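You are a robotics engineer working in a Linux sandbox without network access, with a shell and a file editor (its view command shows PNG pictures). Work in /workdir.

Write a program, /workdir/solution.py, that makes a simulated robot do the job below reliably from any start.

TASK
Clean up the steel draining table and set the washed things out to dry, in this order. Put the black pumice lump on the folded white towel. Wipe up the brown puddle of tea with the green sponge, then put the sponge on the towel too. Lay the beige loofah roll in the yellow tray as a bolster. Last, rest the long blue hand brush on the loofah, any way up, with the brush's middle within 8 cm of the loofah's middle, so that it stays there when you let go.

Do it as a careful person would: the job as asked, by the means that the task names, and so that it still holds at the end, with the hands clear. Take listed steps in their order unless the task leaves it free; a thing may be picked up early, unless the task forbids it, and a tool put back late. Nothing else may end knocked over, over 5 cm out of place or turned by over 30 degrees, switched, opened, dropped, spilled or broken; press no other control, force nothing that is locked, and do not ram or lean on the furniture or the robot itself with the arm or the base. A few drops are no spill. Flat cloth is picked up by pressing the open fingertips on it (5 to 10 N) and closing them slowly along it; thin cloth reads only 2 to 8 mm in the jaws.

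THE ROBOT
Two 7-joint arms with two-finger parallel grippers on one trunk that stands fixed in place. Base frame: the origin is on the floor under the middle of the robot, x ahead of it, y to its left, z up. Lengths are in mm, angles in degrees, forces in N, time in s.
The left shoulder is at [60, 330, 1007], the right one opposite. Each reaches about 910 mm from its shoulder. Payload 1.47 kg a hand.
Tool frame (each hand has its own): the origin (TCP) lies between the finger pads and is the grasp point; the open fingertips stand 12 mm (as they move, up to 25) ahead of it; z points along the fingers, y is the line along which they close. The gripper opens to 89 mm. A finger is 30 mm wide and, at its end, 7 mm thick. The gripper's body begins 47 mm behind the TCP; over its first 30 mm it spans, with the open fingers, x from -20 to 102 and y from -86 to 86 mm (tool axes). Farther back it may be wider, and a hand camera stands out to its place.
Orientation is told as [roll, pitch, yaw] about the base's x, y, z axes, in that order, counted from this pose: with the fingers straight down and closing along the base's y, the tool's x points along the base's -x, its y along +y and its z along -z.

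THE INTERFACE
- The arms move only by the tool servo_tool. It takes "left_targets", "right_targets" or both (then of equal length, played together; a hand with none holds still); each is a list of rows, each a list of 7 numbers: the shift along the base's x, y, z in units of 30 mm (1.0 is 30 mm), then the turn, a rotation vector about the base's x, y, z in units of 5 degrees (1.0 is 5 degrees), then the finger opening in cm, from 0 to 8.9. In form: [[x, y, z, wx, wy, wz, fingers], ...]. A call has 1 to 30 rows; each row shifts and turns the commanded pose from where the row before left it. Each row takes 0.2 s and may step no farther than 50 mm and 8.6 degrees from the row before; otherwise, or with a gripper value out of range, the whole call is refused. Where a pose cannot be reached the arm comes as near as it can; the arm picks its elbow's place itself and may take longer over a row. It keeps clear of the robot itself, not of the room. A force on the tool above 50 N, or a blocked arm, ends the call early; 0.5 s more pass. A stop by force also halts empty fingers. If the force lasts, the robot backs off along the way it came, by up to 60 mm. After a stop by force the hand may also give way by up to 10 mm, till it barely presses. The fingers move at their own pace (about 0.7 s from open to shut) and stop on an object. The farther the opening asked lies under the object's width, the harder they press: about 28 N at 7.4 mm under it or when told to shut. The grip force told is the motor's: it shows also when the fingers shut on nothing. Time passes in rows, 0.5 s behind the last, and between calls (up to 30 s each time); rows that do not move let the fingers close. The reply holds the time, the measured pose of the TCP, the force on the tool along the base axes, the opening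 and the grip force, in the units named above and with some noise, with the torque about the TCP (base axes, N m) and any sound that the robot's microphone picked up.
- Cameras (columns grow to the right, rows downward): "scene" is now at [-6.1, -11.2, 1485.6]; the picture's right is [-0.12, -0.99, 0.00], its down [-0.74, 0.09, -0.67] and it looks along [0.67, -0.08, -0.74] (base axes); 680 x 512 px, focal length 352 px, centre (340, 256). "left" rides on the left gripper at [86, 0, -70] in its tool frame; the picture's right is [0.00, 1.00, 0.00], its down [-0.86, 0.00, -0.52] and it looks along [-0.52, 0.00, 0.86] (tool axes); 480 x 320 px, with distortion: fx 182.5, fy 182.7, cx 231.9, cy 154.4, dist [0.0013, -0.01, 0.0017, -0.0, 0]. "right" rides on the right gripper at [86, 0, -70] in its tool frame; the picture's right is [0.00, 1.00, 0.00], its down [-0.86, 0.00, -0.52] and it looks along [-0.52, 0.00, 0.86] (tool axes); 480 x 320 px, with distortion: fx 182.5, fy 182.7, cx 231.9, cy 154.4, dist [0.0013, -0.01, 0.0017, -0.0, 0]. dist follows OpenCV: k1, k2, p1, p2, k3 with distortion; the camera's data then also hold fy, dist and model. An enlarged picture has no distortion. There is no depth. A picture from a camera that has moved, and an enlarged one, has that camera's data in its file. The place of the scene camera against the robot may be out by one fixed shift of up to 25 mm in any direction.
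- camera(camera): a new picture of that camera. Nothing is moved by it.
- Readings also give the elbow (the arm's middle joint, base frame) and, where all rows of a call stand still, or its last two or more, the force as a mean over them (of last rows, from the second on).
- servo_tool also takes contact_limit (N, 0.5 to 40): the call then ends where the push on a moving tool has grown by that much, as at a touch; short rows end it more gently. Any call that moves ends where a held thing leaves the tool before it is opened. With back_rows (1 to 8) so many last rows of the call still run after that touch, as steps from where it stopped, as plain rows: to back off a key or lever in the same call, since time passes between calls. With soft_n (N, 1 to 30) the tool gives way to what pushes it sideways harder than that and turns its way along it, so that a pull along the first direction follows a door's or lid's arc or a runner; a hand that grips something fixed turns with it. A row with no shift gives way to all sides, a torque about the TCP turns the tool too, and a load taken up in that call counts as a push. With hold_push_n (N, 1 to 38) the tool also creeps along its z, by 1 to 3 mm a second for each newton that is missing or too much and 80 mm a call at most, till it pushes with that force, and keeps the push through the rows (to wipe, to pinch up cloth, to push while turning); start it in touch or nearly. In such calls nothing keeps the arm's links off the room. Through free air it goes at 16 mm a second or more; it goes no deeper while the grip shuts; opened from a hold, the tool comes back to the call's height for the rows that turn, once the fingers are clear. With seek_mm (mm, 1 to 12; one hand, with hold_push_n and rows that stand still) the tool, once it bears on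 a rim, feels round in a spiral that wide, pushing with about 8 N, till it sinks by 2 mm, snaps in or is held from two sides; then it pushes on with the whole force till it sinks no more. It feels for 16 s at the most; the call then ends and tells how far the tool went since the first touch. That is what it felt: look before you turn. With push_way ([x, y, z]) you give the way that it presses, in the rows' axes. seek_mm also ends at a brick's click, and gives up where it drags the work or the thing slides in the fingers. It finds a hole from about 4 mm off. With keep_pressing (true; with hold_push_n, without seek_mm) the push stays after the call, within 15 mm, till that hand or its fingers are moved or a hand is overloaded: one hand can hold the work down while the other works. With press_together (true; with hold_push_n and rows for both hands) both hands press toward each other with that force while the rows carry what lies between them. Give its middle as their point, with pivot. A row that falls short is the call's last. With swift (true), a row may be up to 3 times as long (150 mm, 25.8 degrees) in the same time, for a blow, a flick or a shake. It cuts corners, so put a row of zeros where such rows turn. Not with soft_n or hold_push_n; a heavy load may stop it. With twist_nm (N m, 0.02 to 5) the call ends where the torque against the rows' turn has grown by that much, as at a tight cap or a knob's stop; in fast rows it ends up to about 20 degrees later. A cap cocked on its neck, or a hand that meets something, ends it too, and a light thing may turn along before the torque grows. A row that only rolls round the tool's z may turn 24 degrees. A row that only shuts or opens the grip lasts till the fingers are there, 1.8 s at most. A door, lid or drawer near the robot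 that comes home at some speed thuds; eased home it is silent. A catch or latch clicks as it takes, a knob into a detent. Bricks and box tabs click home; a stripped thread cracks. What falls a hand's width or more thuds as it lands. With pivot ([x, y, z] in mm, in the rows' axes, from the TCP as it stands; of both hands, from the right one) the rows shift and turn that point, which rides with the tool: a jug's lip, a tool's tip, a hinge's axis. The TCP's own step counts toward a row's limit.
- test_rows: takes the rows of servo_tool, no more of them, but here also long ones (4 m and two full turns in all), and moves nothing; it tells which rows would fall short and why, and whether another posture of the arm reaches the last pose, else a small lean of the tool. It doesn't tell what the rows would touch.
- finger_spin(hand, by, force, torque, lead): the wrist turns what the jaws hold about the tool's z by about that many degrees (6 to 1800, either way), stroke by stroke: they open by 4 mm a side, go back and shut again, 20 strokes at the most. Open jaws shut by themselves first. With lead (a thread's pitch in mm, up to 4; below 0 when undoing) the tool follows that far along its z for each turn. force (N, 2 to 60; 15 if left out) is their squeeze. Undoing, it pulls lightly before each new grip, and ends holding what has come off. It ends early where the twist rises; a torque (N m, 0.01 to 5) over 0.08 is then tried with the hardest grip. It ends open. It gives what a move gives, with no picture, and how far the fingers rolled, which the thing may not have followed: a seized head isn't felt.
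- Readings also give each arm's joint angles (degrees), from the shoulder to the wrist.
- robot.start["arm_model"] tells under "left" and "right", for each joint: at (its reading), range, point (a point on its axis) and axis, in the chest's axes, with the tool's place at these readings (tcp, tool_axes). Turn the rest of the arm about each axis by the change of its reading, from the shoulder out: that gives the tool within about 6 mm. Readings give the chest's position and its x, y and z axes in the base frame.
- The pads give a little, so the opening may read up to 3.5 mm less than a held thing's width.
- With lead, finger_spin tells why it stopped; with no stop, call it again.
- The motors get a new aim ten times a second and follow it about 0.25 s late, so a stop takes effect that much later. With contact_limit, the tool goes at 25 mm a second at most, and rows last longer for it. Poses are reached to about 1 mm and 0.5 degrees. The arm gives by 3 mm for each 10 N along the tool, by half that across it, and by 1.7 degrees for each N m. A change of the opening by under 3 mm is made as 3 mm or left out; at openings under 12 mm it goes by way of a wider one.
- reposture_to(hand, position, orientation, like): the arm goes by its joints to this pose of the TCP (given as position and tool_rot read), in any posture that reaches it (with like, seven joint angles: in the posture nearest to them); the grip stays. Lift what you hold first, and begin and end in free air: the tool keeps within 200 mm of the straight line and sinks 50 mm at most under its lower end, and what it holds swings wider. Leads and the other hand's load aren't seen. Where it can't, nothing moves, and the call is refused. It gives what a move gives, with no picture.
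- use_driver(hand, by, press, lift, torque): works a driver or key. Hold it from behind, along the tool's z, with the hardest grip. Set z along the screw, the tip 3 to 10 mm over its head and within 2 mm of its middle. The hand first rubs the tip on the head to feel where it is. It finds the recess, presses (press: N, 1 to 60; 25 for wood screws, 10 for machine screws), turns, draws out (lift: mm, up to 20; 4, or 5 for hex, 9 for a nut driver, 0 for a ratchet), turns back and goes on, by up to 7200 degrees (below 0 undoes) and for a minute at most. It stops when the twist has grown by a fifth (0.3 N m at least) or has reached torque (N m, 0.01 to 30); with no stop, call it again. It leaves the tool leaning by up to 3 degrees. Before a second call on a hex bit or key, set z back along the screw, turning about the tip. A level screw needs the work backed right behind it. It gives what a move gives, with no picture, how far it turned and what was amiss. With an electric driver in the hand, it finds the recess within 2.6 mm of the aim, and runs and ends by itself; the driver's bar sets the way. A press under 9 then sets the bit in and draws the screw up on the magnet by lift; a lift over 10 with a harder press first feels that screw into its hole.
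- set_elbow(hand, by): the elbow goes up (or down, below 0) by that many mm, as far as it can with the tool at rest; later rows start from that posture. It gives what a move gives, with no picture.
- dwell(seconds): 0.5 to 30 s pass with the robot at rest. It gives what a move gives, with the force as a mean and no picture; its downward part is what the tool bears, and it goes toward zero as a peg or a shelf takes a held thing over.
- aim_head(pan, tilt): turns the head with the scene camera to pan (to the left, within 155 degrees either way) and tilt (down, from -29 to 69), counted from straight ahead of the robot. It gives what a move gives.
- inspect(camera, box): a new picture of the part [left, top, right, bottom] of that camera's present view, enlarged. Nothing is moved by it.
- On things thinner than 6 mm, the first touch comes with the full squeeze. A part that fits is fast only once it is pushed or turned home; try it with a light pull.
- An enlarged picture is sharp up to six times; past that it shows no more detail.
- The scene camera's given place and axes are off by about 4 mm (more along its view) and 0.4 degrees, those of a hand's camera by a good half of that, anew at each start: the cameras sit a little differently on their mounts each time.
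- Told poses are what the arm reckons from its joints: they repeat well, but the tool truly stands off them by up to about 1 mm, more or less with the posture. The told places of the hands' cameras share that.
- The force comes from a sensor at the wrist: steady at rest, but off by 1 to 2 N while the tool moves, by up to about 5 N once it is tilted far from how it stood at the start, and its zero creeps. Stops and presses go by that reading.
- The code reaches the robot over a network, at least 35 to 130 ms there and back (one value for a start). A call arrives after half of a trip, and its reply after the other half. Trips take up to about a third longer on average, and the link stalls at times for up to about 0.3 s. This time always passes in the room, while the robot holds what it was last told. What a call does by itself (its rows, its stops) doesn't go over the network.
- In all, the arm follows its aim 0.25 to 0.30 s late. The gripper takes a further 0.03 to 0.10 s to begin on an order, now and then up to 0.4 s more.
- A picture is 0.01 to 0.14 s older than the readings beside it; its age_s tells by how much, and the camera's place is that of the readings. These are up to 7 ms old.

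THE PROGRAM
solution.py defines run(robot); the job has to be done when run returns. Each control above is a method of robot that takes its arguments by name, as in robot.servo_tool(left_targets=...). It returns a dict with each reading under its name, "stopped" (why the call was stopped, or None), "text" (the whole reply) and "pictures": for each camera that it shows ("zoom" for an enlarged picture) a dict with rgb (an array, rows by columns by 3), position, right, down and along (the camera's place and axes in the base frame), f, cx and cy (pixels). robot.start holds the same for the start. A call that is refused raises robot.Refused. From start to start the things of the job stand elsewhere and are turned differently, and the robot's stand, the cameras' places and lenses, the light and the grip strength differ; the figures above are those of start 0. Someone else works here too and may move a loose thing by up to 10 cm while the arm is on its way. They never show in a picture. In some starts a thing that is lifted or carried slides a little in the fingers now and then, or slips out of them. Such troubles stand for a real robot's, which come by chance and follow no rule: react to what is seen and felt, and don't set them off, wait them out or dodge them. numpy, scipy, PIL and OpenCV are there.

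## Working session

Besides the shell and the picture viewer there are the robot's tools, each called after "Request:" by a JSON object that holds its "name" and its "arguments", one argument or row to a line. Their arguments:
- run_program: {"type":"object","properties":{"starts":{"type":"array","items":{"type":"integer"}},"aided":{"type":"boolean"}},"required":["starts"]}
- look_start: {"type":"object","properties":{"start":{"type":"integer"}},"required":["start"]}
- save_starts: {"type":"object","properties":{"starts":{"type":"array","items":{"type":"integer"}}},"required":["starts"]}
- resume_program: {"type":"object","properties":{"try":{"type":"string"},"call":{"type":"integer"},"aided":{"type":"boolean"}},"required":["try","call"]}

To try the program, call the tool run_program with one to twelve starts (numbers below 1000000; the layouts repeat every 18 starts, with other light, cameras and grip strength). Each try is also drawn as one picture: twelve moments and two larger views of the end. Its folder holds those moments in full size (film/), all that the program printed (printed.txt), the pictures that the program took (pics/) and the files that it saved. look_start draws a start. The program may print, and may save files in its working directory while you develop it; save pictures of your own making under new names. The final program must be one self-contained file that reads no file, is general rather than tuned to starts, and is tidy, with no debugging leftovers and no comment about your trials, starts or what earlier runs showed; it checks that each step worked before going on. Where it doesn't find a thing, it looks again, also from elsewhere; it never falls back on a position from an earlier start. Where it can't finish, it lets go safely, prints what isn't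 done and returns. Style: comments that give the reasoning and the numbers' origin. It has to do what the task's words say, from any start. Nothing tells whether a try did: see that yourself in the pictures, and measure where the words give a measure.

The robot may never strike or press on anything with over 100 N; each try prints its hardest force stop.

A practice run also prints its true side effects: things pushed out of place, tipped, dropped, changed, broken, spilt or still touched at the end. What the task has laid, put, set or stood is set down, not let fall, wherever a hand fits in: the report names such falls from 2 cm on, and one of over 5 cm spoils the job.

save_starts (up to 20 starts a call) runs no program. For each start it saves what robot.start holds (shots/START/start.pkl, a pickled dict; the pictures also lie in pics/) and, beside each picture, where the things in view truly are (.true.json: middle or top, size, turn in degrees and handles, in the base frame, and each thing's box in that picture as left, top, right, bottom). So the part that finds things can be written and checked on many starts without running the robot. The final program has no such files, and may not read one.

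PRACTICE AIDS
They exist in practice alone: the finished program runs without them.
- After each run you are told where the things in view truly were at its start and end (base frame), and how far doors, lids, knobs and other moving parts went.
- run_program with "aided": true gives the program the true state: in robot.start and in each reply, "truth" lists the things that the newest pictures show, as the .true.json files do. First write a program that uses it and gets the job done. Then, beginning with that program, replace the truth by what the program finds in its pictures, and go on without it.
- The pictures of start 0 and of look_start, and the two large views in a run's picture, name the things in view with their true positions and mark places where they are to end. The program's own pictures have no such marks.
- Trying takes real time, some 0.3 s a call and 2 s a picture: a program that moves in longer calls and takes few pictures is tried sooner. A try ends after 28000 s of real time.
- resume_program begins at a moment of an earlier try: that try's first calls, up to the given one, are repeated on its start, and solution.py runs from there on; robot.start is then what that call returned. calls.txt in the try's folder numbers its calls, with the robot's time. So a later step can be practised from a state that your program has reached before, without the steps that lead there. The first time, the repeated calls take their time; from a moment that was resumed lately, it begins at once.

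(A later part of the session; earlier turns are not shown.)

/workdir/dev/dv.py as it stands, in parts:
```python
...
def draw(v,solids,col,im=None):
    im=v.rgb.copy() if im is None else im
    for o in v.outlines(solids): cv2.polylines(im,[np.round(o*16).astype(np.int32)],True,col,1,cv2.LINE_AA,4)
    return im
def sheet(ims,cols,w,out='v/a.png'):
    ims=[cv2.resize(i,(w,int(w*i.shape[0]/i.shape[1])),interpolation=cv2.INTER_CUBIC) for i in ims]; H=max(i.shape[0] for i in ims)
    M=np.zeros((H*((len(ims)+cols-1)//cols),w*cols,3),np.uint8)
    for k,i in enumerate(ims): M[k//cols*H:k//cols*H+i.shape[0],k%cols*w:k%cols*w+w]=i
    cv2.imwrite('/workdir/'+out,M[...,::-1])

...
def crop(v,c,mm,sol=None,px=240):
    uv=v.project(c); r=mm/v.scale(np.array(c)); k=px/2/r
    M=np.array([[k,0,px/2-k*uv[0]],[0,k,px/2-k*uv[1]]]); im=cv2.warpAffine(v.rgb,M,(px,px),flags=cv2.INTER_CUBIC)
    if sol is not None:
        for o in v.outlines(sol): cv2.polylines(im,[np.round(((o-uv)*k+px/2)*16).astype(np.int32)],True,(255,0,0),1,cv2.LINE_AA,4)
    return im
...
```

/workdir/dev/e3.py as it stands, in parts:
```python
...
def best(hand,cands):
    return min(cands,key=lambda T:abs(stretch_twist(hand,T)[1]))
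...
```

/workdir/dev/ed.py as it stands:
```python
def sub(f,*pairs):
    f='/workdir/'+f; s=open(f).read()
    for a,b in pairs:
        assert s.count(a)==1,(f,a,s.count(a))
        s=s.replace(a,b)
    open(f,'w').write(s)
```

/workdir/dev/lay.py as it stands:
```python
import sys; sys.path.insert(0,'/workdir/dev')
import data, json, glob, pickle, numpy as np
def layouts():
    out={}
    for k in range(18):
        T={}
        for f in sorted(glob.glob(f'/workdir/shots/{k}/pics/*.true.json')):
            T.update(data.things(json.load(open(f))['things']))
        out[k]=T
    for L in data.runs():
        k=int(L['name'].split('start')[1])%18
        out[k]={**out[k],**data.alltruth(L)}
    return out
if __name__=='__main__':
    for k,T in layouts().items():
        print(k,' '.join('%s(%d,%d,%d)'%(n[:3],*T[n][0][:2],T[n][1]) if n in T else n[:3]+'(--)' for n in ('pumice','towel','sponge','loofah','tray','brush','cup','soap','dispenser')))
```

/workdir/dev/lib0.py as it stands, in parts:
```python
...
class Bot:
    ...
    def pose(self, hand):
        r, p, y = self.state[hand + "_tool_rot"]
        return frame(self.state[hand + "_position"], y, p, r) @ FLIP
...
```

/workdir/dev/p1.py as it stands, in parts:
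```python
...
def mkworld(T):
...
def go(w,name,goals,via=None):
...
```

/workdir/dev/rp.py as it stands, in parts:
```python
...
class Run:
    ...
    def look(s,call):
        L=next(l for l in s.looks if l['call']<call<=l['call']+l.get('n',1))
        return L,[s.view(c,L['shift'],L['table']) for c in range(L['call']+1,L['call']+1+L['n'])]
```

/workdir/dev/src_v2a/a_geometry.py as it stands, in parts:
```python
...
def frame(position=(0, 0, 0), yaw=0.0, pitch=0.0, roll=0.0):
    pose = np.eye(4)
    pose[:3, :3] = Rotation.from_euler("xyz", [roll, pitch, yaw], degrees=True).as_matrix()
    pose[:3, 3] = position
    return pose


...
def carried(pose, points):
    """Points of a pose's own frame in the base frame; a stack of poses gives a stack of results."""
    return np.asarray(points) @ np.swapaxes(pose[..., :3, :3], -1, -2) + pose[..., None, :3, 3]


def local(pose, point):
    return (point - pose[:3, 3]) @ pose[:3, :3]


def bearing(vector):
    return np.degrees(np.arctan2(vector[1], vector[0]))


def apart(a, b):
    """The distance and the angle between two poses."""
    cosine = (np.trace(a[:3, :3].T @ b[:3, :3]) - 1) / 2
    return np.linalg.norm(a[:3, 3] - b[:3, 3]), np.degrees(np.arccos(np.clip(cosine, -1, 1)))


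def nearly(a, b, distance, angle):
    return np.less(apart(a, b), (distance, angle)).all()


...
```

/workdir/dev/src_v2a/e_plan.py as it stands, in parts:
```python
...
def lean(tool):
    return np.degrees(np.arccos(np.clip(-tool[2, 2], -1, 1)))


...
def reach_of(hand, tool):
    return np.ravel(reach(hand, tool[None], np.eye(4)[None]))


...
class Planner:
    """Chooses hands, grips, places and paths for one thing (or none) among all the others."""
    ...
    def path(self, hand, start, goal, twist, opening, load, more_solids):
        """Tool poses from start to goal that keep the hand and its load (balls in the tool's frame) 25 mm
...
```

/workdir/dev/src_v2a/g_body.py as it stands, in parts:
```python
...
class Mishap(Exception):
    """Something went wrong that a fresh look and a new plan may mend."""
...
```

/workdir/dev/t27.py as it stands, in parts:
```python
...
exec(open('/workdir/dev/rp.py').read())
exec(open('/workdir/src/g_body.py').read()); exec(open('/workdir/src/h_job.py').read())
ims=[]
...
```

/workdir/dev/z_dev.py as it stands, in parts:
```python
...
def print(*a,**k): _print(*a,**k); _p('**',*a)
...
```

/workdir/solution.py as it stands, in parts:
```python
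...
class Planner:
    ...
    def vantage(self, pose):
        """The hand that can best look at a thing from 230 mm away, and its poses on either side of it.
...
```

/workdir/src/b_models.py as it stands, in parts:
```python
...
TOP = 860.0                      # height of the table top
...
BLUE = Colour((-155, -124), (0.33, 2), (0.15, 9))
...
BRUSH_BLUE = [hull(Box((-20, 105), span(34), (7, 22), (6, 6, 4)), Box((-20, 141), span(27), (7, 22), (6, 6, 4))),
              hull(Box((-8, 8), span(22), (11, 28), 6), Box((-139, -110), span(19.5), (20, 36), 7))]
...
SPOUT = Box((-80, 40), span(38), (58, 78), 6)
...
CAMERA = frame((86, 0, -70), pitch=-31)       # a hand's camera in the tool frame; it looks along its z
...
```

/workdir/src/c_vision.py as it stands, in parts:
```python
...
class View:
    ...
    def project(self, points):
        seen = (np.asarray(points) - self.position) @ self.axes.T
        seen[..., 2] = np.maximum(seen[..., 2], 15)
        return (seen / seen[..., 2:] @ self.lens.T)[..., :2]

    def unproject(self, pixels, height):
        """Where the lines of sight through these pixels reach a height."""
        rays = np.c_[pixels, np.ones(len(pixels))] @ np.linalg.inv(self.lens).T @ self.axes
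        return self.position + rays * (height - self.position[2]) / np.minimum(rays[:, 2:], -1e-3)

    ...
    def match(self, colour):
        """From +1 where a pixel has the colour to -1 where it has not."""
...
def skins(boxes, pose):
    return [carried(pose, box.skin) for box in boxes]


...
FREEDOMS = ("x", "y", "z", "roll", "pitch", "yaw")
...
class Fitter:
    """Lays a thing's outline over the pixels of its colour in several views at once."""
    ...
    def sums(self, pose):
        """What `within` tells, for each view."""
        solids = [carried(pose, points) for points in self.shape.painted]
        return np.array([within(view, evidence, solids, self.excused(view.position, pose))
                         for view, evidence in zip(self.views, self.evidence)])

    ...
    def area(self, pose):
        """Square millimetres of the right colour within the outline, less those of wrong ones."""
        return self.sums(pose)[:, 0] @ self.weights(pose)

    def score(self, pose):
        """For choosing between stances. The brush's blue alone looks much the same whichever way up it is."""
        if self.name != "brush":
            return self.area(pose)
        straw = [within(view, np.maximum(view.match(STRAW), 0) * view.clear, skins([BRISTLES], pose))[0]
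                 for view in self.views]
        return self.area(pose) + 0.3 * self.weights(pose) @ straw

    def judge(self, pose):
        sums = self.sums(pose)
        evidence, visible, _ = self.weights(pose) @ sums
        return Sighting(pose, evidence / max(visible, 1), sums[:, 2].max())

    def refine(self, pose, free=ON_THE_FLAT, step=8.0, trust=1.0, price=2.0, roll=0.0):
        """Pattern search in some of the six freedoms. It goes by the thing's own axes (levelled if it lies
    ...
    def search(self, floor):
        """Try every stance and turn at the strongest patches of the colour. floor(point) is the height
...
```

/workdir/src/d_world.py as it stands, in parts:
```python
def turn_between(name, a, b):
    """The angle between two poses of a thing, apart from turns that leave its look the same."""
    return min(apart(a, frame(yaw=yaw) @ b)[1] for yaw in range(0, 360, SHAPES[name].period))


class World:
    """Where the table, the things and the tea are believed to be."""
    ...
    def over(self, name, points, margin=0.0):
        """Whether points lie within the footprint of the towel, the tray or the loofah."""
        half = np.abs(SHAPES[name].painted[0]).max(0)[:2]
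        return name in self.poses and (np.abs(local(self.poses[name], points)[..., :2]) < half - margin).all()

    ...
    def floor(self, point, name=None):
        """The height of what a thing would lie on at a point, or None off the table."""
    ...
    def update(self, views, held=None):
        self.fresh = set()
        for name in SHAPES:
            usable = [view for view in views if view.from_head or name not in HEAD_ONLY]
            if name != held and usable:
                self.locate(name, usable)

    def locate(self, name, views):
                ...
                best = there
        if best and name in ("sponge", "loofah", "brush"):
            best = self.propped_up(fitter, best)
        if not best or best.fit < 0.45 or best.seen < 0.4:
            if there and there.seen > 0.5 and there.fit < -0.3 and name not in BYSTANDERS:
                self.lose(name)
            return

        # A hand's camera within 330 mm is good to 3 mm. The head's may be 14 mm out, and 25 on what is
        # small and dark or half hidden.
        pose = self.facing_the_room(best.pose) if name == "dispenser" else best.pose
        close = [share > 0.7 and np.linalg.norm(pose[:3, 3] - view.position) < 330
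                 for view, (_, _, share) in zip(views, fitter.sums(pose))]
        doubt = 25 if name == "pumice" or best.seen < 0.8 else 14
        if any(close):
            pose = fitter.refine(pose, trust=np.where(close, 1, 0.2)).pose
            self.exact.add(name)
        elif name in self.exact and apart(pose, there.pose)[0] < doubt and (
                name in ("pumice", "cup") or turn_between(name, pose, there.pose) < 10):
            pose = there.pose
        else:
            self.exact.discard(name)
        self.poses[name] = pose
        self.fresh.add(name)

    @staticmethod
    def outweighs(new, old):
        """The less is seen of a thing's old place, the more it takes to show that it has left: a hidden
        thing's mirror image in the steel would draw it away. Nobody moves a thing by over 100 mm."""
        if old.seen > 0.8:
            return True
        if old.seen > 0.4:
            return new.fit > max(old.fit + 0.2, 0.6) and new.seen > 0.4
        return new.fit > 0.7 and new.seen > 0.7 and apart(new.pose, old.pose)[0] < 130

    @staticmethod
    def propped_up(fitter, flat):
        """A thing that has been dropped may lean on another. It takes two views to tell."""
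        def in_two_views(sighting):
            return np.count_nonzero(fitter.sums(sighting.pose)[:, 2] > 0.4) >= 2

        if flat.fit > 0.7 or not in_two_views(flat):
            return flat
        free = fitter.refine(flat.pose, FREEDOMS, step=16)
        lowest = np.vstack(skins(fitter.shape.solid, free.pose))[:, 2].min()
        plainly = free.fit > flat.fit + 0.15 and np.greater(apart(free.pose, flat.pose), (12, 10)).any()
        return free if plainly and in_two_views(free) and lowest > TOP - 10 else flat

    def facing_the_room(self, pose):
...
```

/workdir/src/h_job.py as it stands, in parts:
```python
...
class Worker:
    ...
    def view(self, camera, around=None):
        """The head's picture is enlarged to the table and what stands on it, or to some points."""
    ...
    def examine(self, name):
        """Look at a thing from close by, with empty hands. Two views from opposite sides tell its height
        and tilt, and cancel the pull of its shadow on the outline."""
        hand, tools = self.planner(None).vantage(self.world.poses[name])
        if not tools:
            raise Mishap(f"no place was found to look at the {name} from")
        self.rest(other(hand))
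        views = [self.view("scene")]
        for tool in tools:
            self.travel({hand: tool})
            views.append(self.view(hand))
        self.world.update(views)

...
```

```bash
cd /workdir && python3 dev/t14.py 042_start63 105 200; python3 dev/t14.py 042_start55 105 175; cat dev/p1.py | head -30
```

```text
112 2 spo cup? bru# tra? soa! dis?(-4,1,0|7) tow? loo! pum!(6,-0,-1|-6) 1.4s
115 2 spo cup? bru# tra soa! dis?(-4,1,0|7) tow loo! pum!(6,-0,-1|-6) 1.0s
118 2 spo(5,2,-1|1) cup? bru# tra soa?! dis?(-4,1,0|7) tow? loo! pum!(6,-0,-1|-6) 1.0s
125 2 spo(5,2,-1|1) cup? bru! tra soa?! dis?(-4,1,0|7) tow? loo?! pum!(6,-0,-1|-6) 2.5s
131 1 spo(5,2,-1|0) cup bru(36,5,-21|-0) tra soa?! dis(-4,0,0|7) tow? loo?! pum!(6,-0,-1|-6) 1.1s
132 1 spo(5,2,-1|0) cup bru(36,6,-21|-0) tra soa?! dis(-4,0,0|7) tow? loo?! pum!(6,-0,-1|-6) 1.1s
133 1 spo(5,2,-1|0) cup bru(36,6,-21|-0) tra soa?! dis(-4,0,0|7) tow? loo?! pum!(6,-0,-1|-6) 1.0s
135 2 spo cup bru(36,6,-21|-0) tra soa?! dis(-4,0,0|7) tow? loo?! pum!(6,-0,-1|-6) 2.3s
139 2 spo! cup bru(23,23,-19|4) tra soa?! dis(-4,1,0|7) tow? loo?! pum!(7,-4,-1|-4) 2.3s
143 2 spo! cup(5,4,-0|0) bru(19,-17,-21|0) tra soa?! dis(-27,-6,0|13) tow? loo! pum!(7,-4,-1|-4) 2.2s
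145 2 spo! cup(5,4,-0|0) bru(-1,-17,-21|0) tra soa?! dis(-38,-9,0|13) tow? loo! pum!(7,-4,-1|-4) 2.2s
147 2 spo! cup bru(2,-16,-21|1) tra soa?! dis(-38,-9,0|13) tow? loo! pum!(7,-4,-1|-4) 2.2s
149 2 spo! cup bru(2,-16,-21|1) tra soa?! dis(-38,-9,0|13) tow? loo! pum!(7,-4,-1|-4) 2.2s
151 2 spo! cup bru(2,-16,-21|1) tra soa?! dis(-38,-9,0|13) tow? loo! pum!(7,-4,-1|-4) 2.1s
153 2 spo! cup bru(2,-16,-21|1) tra soa?! dis(-38,-9,0|13) tow? loo! pum!(7,-4,-1|-4) 2.1s
155 2 spo! cup bru(2,-16,-21|1) tra soa?! dis(-38,-9,0|13) tow? loo! pum!(7,-4,-1|-4) 2.0s
157 2 spo! cup bru(2,-16,-21|1) tra soa?! dis(-38,-9,0|13) tow? loo! pum!(7,-4,-1|-4) 2.1s
159 2 spo! cup bru(2,-16,-21|1) tra soa?! dis(-38,-9,0|13) tow? loo! pum!(7,-4,-1|-4) 2.1s
161 2 spo! cup bru(2,-16,-21|1) tra soa?! dis(-38,-9,0|13) tow? loo! pum!(7,-4,-1|-4) 2.0s
163 2 spo! cup bru(2,-16,-21|1) tra soa?! dis(-38,-9,0|13) tow? loo! pum!(7,-4,-1|-4) 2.0s
111 2 spo(10,-3,-1|-1) cup bru# tra soa(8,-2,0|2) dis tow(-2,-5,0|-1) loo?(14,5,-0|0) pum(10,-3,-1|0) 1.2s
114 2 spo(10,-3,-1|-1) cup bru# tra soa(8,-2,0|2) dis tow(-2,-5,0|-1) loo(10,4,-0|-0) pum(9,-3,-1|0) 1.1s
117 2 spo(10,-3,-1|-1) cup bru# tra soa! dis tow(-2,-5,0|-1) loo(10,4,-0|0) pum(9,-3,-1|0) 1.1s
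124 2 spo(10,-3,-1|-1) cup bru! tra soa!(5,-5,0|0) dis tow(-2,-5,0|-1) loo!(-2,-6,-0|2) pum(10,-3,-1|-1) 2.3s
127 2 spo(10,-3,-1|-1) cup bru! tra soa!(5,-5,0|-2) dis tow(-2,-5,0|-1) loo!(-3,-7,-0|1) pum(10,-3,-1|0) 2.2s
135 2 spo(10,-3,-1|-1) cup bru! tra soa!(4,-5,0|-2) dis tow(-2,-5,0|-1) loo!(-2,-6,-0|2) pum(10,-3,-1|0) 2.4s
138 2 spo(10,-3,-1|-1) cup bru! tra soa!(4,-6,0|-1) dis? tow(-2,-5,0|-1) loo! pum(9,-2,-1|-4) 2.5s
144 2 spo(9,-4,-1|-1) cup bru! tra soa!(4,-6,0|-1) dis?(4,5,0|-0) tow(-2,-5,0|-1) loo! pum(9,-2,-1|-2) 2.2s
147 2 spo(9,-4,-1|-1) cup bru! tra soa! dis tow(-2,-5,0|-1) loo!(-2,-5,-0|3) pum(10,-3,-1|-1) 2.5s
151 2 spo cup bru! tra soa!(1,-6,0|2) dis tow(-2,-5,0|-1) loo!(-5,3,-0|2) pum(8,-2,-1|-2) 2.5s
159 2 spo(8,-4,-1|-1) cup bru! tra soa!(2,-6,0|4) dis tow(-2,-5,0|-1) loo!(-5,6,-0|2) pum(9,-2,-1|-2) 2.5s
163 2 spo(10,-3,-1|-1) cup bru! tra soa! dis tow(-2,-5,0|-1) loo! pum(9,-2,-1|-2) 2.5s
166 2 spo(10,-3,-1|-1) cup bru! tra soa! dis tow(-2,-5,0|-1) loo!(-2,-5,-0|1) pum(9,-2,-1|-1) 2.6s
174 2 spo(10,-3,-1|-1) cup bru! tra soa! dis tow(-2,-5,0|-1) loo!(-2,-5,-0|2) pum(10,-3,-1|-3) 2.6s
exec(open('/workdir/dev/dv.py').read())
import lay,time
def mkworld(T):
    W=true_table(T); w=World(W)
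    T=dict(T)
    if 'soap' not in T: T['soap']=(carried(W,[(190,20,18)])[0],bearing(W[:3,0])-90)
    if 'dispenser' not in T: T['dispenser']=(carried(W,[(160,260,78)])[0],bearing(W[:3,0])-90)
    for n,(c,y) in T.items():
        w.poses[n]=frame((c[0],c[1],860),y+(90 if n=='dispenser' else 0))@SHAPES[n].stances[0]
    g=np.array([(x,y,0) for x in range(-42,43,2) for y in range(-33,34,2) if (x/42)**2+(y/33)**2<1])
    w.wet=carried(W,g+(-197,48,0))
    return w
def gdesc(h,P):
    T=P@h.grip.tool; s,t,b=reach_of(h.hand,T)
    return '%s[x%.0f w%.0f lean%.0f st%.0f tw%.0f b%.0f]'%(h.hand[0].upper(),h.grip.tool[0,3],h.grip.width,np.degrees(np.arccos(-T[2,2])),s,t,b)
def ppath(w,name,h,a,b):
    load=placed(inverse(h.grip.tool),thing_balls(name))
    p=Planner(w,name).path(h.hand,a,b,reach_of(h.hand,a)[1],h.grip.width,load,[])
    return 'NOPATH' if p is None else 'p%d/%d'%(len(p),max(q[2,3] for q in p))
def go(w,name,goals,via=None):
    hold=None
    for leg in range(9):
        t=time.time(); P=Planner(w,name); G=goals(); r=P.route(G,hold,via=via); t=' %.1fs'%(time.time()-t)
        if r.cost==NEVER: print('   ',name,'NO ROUTE',t); return
        if not hold:
            print('   ',name,'%.1f'%r.cost,gdesc(r.hold,w.poses[name]),'take%.1f/%d'%P.taking(r.hold),t,end=' | '); hold=r.hold
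            at=shifted(w.poses[name]@hold.grip.tool,50*UP)
            if via is not None:
                L=P.strokes(hold,w.wet); print('lanes',[len(l) for l in L],end=' | '); w.wet=w.wet[:0]; via=None
        elif r.meeting is not None:
```

```bash
cd /workdir && cat > dev/t29.py <<'EOF'
exec(open('/workdir/dev/rp.py').read())
r=Run('042_start63'); L0,V0=r.look(125); w=World(L0['table']); w.poses=dict(L0['poses']); w.update(V0); P=w.poses['brush']; print(P[:3,3],L0['truth']['brush'],np.degrees(np.arccos(P[2,2])))
F=Fitter('brush',V0,w.poses); print(F.judge(P)[1:],F.sums(P)); fr=F.refine(P,FREEDOMS,step=8); print('free',fr.pose[:3,3],np.degrees(np.arccos(fr.pose[2,2])),fr[1:])
L,V=r.look(131); F=Fitter('brush',V,w.poses); print(L['truth']['brush'],L['shift'])
there=F.judge(P); fol=F.refine(P); best=F.search(lambda p:w.floor(p,'brush'))
for s in (there,fol,best): print(s.pose[:3,3].round(),np.degrees(np.arccos(s.pose[2,2])).round(),s[1:],F.area(s.pose),F.score(s.pose))
ims=[]
for v in V0+V:
    im=v.rgb.copy(); im[~v.clear]//=2; e=v.match(BLUE); im[e>0]=(im[e>0]*0.7+np.array([76,0,76])).astype(np.uint8)
    draw(v,[carried(P,p) for p in BRUSH_BLUE],(255,0,0),im); draw(v,[carried(best.pose,p) for p in BRUSH_BLUE],(0,255,0),im); v.rgb=im; ims.append(crop(v,P[:3,3],190,px=520))
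sheet(ims,3,520)
EOF
python3 dev/t29.py
```

```text
[753.53923539  52.57102652 954.        ] ([758.0, 52.0, 951.0], 180.0, 178) 175.00000000000009
(np.float64(0.5078229633133792), np.float64(0.9592640222344382)) [[ -20.86574323  205.5           0.48016018]
 [1000.53873325 1587.            0.95926402]]
free [764.27894426  53.72321016 948.41901382] 177.7814718789284 (np.float64(0.8513142132318444), np.float64(0.9582910594726095))
([758.0, 52.0, 951.0], 180.0, 178) [-9.4149545   2.9439329  -8.71117115]
[754.  53. 954.] 175.0 (np.float64(0.04298178661953319), np.float64(0.9274955764227224)) 68.99663063685549 1850.7512312227245
[747.  54. 954.] 175.0 (np.float64(0.08971408314592255), np.float64(0.9159330428638441)) 140.82826125784436 1939.4553658778216
[794.  57. 930.] 177.0 (np.float64(0.7734644245618666), np.float64(0.92860121062668)) 926.738362630732 2628.2631399206557
```

View /workdir/v/a.png

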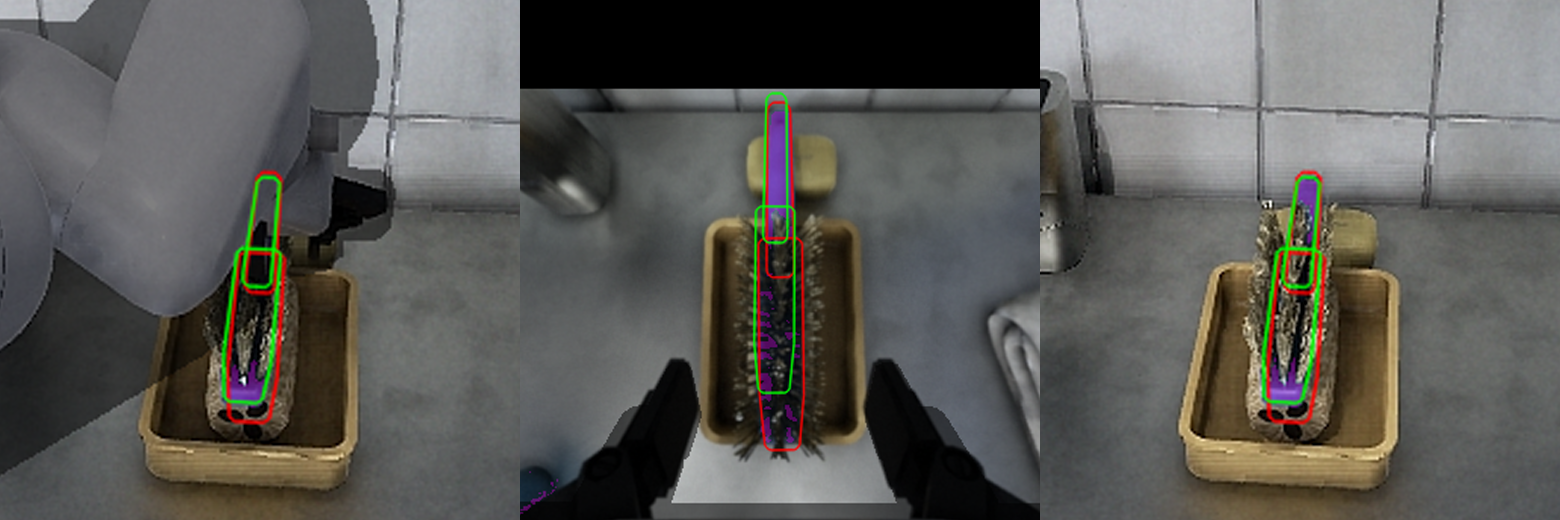

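```bash
cd /workdir && cat > /tmp/e2.py <<'EOF'
import sys; sys.path.insert(0,'/workdir/dev')
from ed import sub
sub('src/d_world.py',
('''        # A hand's camera within 330 mm is good to 3 mm. The head's may be 14 mm out, and 25 on what is
        # small and dark or half hidden.
''','''        # A hand's camera within 330 mm is good to 3 mm; a view from afar overrules that only plainly.
'''),
('''        doubt = 25 if name == "pumice" or best.seen < 0.8 else 14
''',''),
('''        elif name in self.exact and apart(pose, there.pose)[0] < doubt and (
                name in ("pumice", "cup") or turn_between(name, pose, there.pose) < 10):
''','''        elif name in self.exact and self.much_the_same(name, best._replace(pose=pose), views[0]):
'''),
('''    @staticmethod
    def outweighs(new, old):''','''    def much_the_same(self, name, sighting, view):
        """The head's camera may be 14 mm out, or 25 on what is small and dark or half hidden. It cannot tell
        a thing's height at all, so places are compared at the same height on its line of sight."""
        known = self.poses[name]
        place = view.unproject(view.project(sighting.pose[None, :3, 3]), known[2, 3])[0]
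        return np.linalg.norm(place - known[:3, 3]) < (25 if name == "pumice" or sighting.seen < 0.8 else 14) \\
            and (name in ("pumice", "cup") or turn_between(name, sighting.pose, known) < 10)

    @staticmethod
    def outweighs(new, old):'''),
('''    @staticmethod
    def propped_up(fitter, flat):
        """A thing that has been dropped may lean on another. It takes two views to tell."""
''','''    def propped_up(self, fitter, flat):
        """A thing that has been dropped may lean on another, and the brush rocks on the loofah by a few
        degrees. It takes two views to tell. A slight tilt anywhere else is an error of the fit."""
'''),
('''        plainly = free.fit > flat.fit + 0.15 and np.greater(apart(free.pose, flat.pose), (12, 10)).any()
        return free if plainly and in_two_views(free) and lowest > TOP - 10 else flat
''','''        rocks = fitter.name == "brush" and self.over("tray", flat.pose[:3, 3], -10)
        plainly = free.fit > flat.fit + 0.15 and (rocks or not nearly(free.pose, flat.pose, 12, 10))
        return free if plainly and in_two_views(free) and lowest > TOP - 10 else flat
'''))
EOF
python3 /tmp/e2.py && ./build.sh && python3 dev/t14.py 042_start63 120 146; cat > dev/p2.py <<'EOF'
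# vantage on the loofah in the tray and on things on the table, all layouts
exec(open('/workdir/dev/p1.py').read().split('def go(')[0])
print([k for k in dir(lay) if not k.startswith('_')])
EOF
python3 dev/p2.py; tail -12 dev/p1.py
```

```text
1890 solution.py
125 2 spo(5,2,-1|1) cup? bru! tra soa? dis?(-4,1,0|7) tow? loo? pum(8,1,-1|-3) 2.4s
131 1 spo(5,2,-1|0) cup bru! tra soa? dis(-4,0,0|7) tow? loo? pum(12,-1,-1|0) 0.9s
132 1 spo(5,2,-1|0) cup bru! tra soa? dis(-4,0,0|7) tow? loo? pum(12,-1,-1|0) 0.9s
133 1 spo(5,2,-1|0) cup bru! tra soa? dis(-4,0,0|7) tow? loo? pum(12,-1,-1|0) 0.9s
135 2 spo cup bru! tra soa? dis(-4,0,0|7) tow? loo? pum(6,-0,-1|-12) 2.1s
139 2 spo! cup bru!(-5,1,3|2) tra soa? dis(-4,1,0|7) tow? loo? pum!(5,-5,-1|-2) 2.0s
143 2 spo! cup(5,4,-0|0) bru!(-5,1,3|2) tra soa? dis(-27,-6,0|13) tow? loo pum!(5,-5,-1|-2) 2.0s
145 2 spo! cup(5,4,-0|0) bru!(-5,1,3|2) tra soa? dis(-38,-9,0|13) tow? loo pum!(5,-5,-1|-2) 2.0s
147 2 spo! cup bru!(-5,1,3|2) tra soa? dis(-38,-9,0|13) tow? loo pum!(5,-5,-1|-2) 2.0s
['data', 'glob', 'json', 'layouts', 'np', 'pickle', 'sys']
            print(ppath(w,name,hold,at,shifted(r.goal.pose@hold.grip.tool,HOVER*UP)),r.goal.bearer,gdesc(hold,r.goal.pose),'leave%.1f'%P.leaving(hold,r.goal),r.goal.pose[:3,3].round(),t)
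            w.poses[name]=r.goal.pose; hold=None
            if r.goal.bearer!='table': return
if __name__=='__main__':
  print({n:len(grips(n)) for n in ('pumice','sponge','loofah','brush')},len(hand_balls(89)))
  for k,T in lay.layouts().items():
    if sys.argv[1:] and str(k) not in sys.argv[1:]: continue
    print(k); w=mkworld(T)
    go(w,'pumice',lambda:on_towel(w,'pumice'))
    go(w,'sponge',lambda:on_towel(w,'sponge'),via=np.array([frame(w.wet.mean(0)+16*UP,y) for y in range(0,360,30)]))
    go(w,'loofah',lambda:in_tray(w))
    go(w,'brush',lambda:on_loofah(w.poses['loofah']))
```

```bash
cd /workdir && cat > dev/t30.py <<'EOF'
exec(open('/workdir/dev/rp.py').read())
r=Run('042_start63'); ims=[]; P=None
for c in (133,139,143,145):
    L,V=r.look(c); v=V[0]; P=L['poses']['dispenser'] if P is None else P; F=Fitter('dispenser',[v],L['poses']); s=F.refine(P); print(F.judge(P)[1:],s[1:],(s.pose-P)[:3,3].round())
    im=v.rgb.copy(); im[~v.clear]//=2; e=F.evidence[0]; im[e>0]=(im[e>0]*0.7+np.array([76,0,76])).astype(np.uint8)
    draw(v,skins([SPOUT],P),(255,0,0),im); draw(v,skins([SPOUT],L['after']['dispenser']),(0,255,0),im); v.rgb=im; ims.append(crop(v,P[:3,3],190,px=350))
sheet(ims,4,350)
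EOF
python3 dev/t30.py; cat > dev/p2.py <<'EOF'
# vantage on the loofah in the tray and on things on the table, all layouts
exec(open('/workdir/dev/p1.py').read().split('def go(')[0])
for k,T in lay.layouts().items():
    w=mkworld(T); out=[]
    for n,P in (('intray',frame((*w.poses['tray'][:2,3],895),bearing(w.poses['tray'][:3,0]))),('brush',w.poses['brush']),('pumice',w.poses['pumice'])):
        t=time.time(); h,tools=Planner(w,None).vantage(P)
        out.append(n+' '+(h[0].upper()+' '.join('[l%.0f st%.0f tw%.0f b%.0f cam%s]'%(lean(t_),*reach_of(h,t_),local(P,(t_@CAMERA)[:3,3]).round().astype(int).tolist()) for t_ in tools) if h else 'NONE'))
    print(k,*out[:2],'NONE' in out[2],'%.1fs'%(time.time()-t))
EOF
python3 dev/p2.py
```

```text
(np.float64(0.8144516044262505), np.float64(1.0)) (np.float64(0.8144516044262505), np.float64(1.0)) [0. 0. 0.]
(np.float64(0.8080975163168619), np.float64(1.0)) (np.float64(0.8172340110080467), np.float64(1.0)) [0. 1. 0.]
(np.float64(0.880799357822412), np.float64(1.0)) (np.float64(0.8713527264308673), np.float64(1.0)) [-35.  -8.   0.]
(np.float64(0.879342171353691), np.float64(1.0)) (np.float64(0.8661477855580102), np.float64(1.0)) [-35.  -8.   0.]
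0 intray L[l45 st460 tw-6 b65 cam[-56, 100, 223]] [l45 st478 tw18 b66 cam[-56, -100, 223]] brush R[l45 st501 tw-12 b64 cam[56, 100, 223]] [l45 st569 tw-32 b67 cam[56, -100, 223]] False 0.2s
1 intray L[l30 st578 tw-23 b83 cam[2, 103, 230]] [l30 st397 tw-19 b91 cam[2, -97, 230]] brush R[l45 st612 tw-8 b61 cam[28, 52, 223]] [l45 st470 tw-21 b67 cam[28, -148, 223]] False 0.2s
2 intray L[l30 st512 tw15 b84 cam[4, 100, 230]] [l30 st593 tw32 b85 cam[4, -100, 230]] brush R[l30 st606 tw-25 b83 cam[4, 100, 230]] [l30 st549 tw-8 b82 cam[4, -100, 230]] False 0.2s
3 intray L[l30 st452 tw26 b89 cam[4, 100, 230]] [l30 st565 tw42 b89 cam[4, -100, 230]] brush R[l45 st507 tw-18 b65 cam[56, 100, 223]] [l45 st589 tw-36 b68 cam[56, -100, 223]] False 0.2s
4 intray L[l30 st531 tw13 b83 cam[4, 100, 230]] [l30 st603 tw29 b84 cam[4, -100, 230]] brush R[l45 st541 tw-26 b66 cam[-56, 100, 223]] [l45 st494 tw-5 b64 cam[-56, -100, 223]] False 0.2s
5 intray L[l30 st512 tw17 b84 cam[4, 100, 230]] [l30 st599 tw34 b85 cam[4, -100, 230]] brush R[l45 st516 tw-2 b63 cam[56, 100, 223]] [l45 st554 tw-23 b65 cam[56, -100, 223]] False 0.2s
6 intray L[l45 st582 tw-55 b79 cam[-48, 72, 223]] [l45 st392 tw-50 b83 cam[-48, -128, 223]] brush R[l30 st583 tw-24 b83 cam[4, 100, 230]] [l30 st531 tw-6 b83 cam[4, -100, 230]] False 0.2s
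7 intray R[l45 st541 tw-4 b62 cam[-56, 100, 223]] [l45 st561 tw17 b63 cam[-56, -100, 223]] brush R[l45 st550 tw23 b65 cam[48, 128, 223]] [l45 st612 tw4 b60 cam[48, -72, 223]] False 0.2s
8 intray L[l30 st479 tw5 b84 cam[4, 100, 230]] [l30 st528 tw24 b85 cam[4, -100, 230]] brush R[l30 st540 tw-12 b83 cam[-4, 100, 230]] [l30 st611 tw-29 b84 cam[-4, -100, 230]] False 0.2s
9 intray L[l30 st585 tw35 b86 cam[-4, 100, 230]] [l30 st494 tw18 b85 cam[-4, -100, 230]] brush R[l45 st498 tw-18 b65 cam[56, 100, 223]] [l45 st581 tw-36 b69 cam[56, -100, 223]] False 0.2s
10 intray R[l15 st500 tw50 b108 cam[-63, 100, 221]] [l15 st378 tw32 b113 cam[-63, -100, 221]] brush R[l45 st331 tw-56 b94 cam[56, 100, 223]] [l45 st508 tw-67 b93 cam[56, -100, 223]] False 0.2s
11 intray R[l30 st508 tw-14 b84 cam[-4, 100, 230]] [l30 st585 tw-31 b85 cam[-4, -100, 230]] brush R[l45 st492 tw-13 b65 cam[56, 100, 223]] [l45 st561 tw-32 b68 cam[56, -100, 223]] False 0.2s
12 intray L[l30 st509 tw9 b83 cam[4, 100, 230]] [l30 st571 tw27 b84 cam[4, -100, 230]] brush R[l45 st479 tw-13 b65 cam[56, 100, 223]] [l45 st549 tw-33 b68 cam[56, -100, 223]] False 0.2s
13 intray L[l30 st595 tw-46 b89 cam[3, 102, 230]] [l30 st416 tw-39 b95 cam[3, -98, 230]] brush R[l45 st467 tw-19 b67 cam[56, 100, 223]] [l45 st555 tw-38 b70 cam[56, -100, 223]] False 0.2s
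14 intray L[l30 st592 tw-14 b81 cam[2, 103, 230]] [l30 st418 tw-6 b88 cam[2, -97, 230]] brush R[l45 st572 tw-46 b74 cam[-56, 100, 223]] [l45 st456 tw-30 b70 cam[-56, -100, 223]] False 0.2s
15 intray L[l30 st546 tw30 b86 cam[-4, 100, 230]] [l30 st475 tw11 b85 cam[-4, -100, 230]] brush R[l45 st491 tw-18 b66 cam[56, 100, 223]] [l45 st576 tw-37 b69 cam[56, -100, 223]] False 0.2s
16 intray R[l45 st444 tw-27 b69 cam[56, 100, 223]] [l45 st554 tw-44 b73 cam[56, -100, 223]] brush R[l45 st542 tw-12 b63 cam[56, 100, 223]] [l45 st606 tw-30 b66 cam[56, -100, 223]] False 0.2s
17 intray L[l30 st605 tw-50 b91 cam[3, 102, 230]] [l30 st423 tw-45 b97 cam[3, -98, 230]] brush R[l45 st500 tw-24 b67 cam[56, 100, 223]] [l45 st598 tw-41 b70 cam[56, -100, 223]] False 0.2s
```

View /workdir/v/a.png

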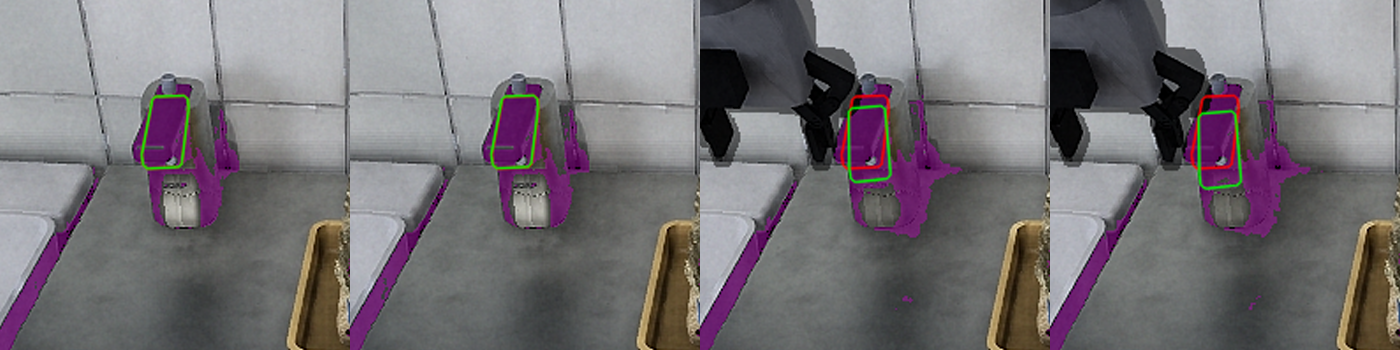

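```bash
cd /workdir && cat > /tmp/e3.py <<'EOF'
import sys; sys.path.insert(0,'/workdir/dev')
from ed import sub
sub('src/d_world.py',
('''        if old.seen > 0.8:
            return True
''','''        if old.seen > 0.8:
            return new.fit > old.fit + 0.03
'''))
sub('src/h_job.py',
('''        if not tools:
            raise Mishap(f"no place was found to look at the {name} from")
''','''        if not tools:
            raise Mishap(f"the {name} cannot be looked at closely")
'''))
EOF
python3 /tmp/e3.py && ./build.sh && python3 dev/t14.py 042_start63 0 146 | tail -22
```

```text
1890 solution.py
29 2 spo! cup! bru? tra soa(13,2,0|-0) dis tow?(-2,1,0|-4) loo(10,5,-0|-1) pum!(-1,-0,-1|170) 1.5s
36 2 spo#!(0,1,6|-0) cup! bru? tra soa(13,2,0|-0) dis tow?(-2,1,0|-4) loo(10,5,-0|-1) pum?!(-1,-0,-1|170) 0.8s
49 1 spo#!(1,-0,6|-0) cup! bru tra soa(13,2,0|-0) dis tow?(-2,1,0|-4) loo(10,5,-0|-1) pum?!(-1,-0,-1|170) 0.7s
52 2 spo#!(1,0,6|0) cup! bru tra soa(13,2,0|-0) dis tow(-2,1,0|-4) loo(10,5,-0|-1) pum!(-1,-0,-1|170) 1.2s
59 2 spo! cup! bru tra soa(13,2,0|-0) dis tow?(-2,1,0|-4) loo(10,5,-0|-1) pum!(-10,-5,-1|-140) 2.1s
63 2 spo! cup! bru tra soa(13,2,0|-0) dis tow(-2,1,0|-4) loo! pum!(-10,-5,-1|-140) 2.0s
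71 2 spo! cup?! bru tra soa?(13,2,0|-0) dis?(3,6,0|-1) tow(-2,1,0|-4) loo#! pum!(-10,-5,-1|-140) 1.9s
78 2 spo! cup! bru tra soa?(13,2,0|-0) dis?(3,6,0|-1) tow(-2,1,0|-4) loo! pum!(-10,-5,-1|-140) 2.3s
84 2 spo! cup! bru! tra soa! dis(-4,-0,0|8) tow?(-2,1,0|-4) loo! pum!(-6,-3,-1|178) 2.4s
100 1 spo! cup! bru#! tra soa?! dis?(-4,-0,0|8) tow?(-2,1,0|-4) loo! pum?!(-6,-3,-1|178) 0.6s
112 2 spo! cup?! bru#! tra? soa! dis?(-4,-0,0|8) tow?(-2,1,0|-4) loo! pum!(1,2,-1|-176) 1.3s
115 2 spo! cup?! bru#! tra soa! dis?(-4,-0,0|8) tow(-2,1,0|-4) loo! pum!(1,2,-1|-176) 1.1s
118 2 spo! cup?! bru#! tra soa?! dis?(-4,-0,0|8) tow?(-2,1,0|-4) loo! pum!(1,2,-1|-176) 1.1s
125 2 spo! cup?! bru! tra soa?! dis?(-4,-0,0|8) tow?(-2,1,0|-4) loo?! pum!(1,2,-1|-176) 2.5s
131 1 spo! cup! bru! tra soa?! dis(-4,-0,0|8) tow?(-2,1,0|-4) loo?! pum!(1,2,-1|-176) 1.0s
132 1 spo! cup! bru! tra soa?! dis(-4,-0,0|8) tow?(-2,1,0|-4) loo?! pum!(1,2,-1|-176) 1.0s
133 1 spo! cup! bru! tra soa?! dis(-4,-0,0|8) tow?(-2,1,0|-4) loo?! pum!(1,2,-1|-176) 1.0s
135 2 spo! cup! bru! tra soa?! dis(-4,-0,0|8) tow?(-2,1,0|-4) loo?! pum!(1,2,-1|-176) 2.4s
139 2 spo! cup! bru! tra soa?! dis(-4,-0,0|8) tow?(-2,1,0|-4) loo?! pum!(-0,-2,-1|177) 2.5s
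143 2 spo! cup! bru! tra soa?! dis(-4,-0,0|8) tow?(-2,1,0|-4) loo! pum!(-0,-2,-1|177) 2.1s
145 2 spo! cup! bru! tra soa?! dis(-4,-0,0|8) tow?(-2,1,0|-4) loo! pum!(-0,-2,-1|177) 2.3s
147 2 spo! cup! bru! tra soa?! dis(-4,-0,0|8) tow?(-2,1,0|-4) loo! pum!(-0,-2,-1|177) 2.2s
```

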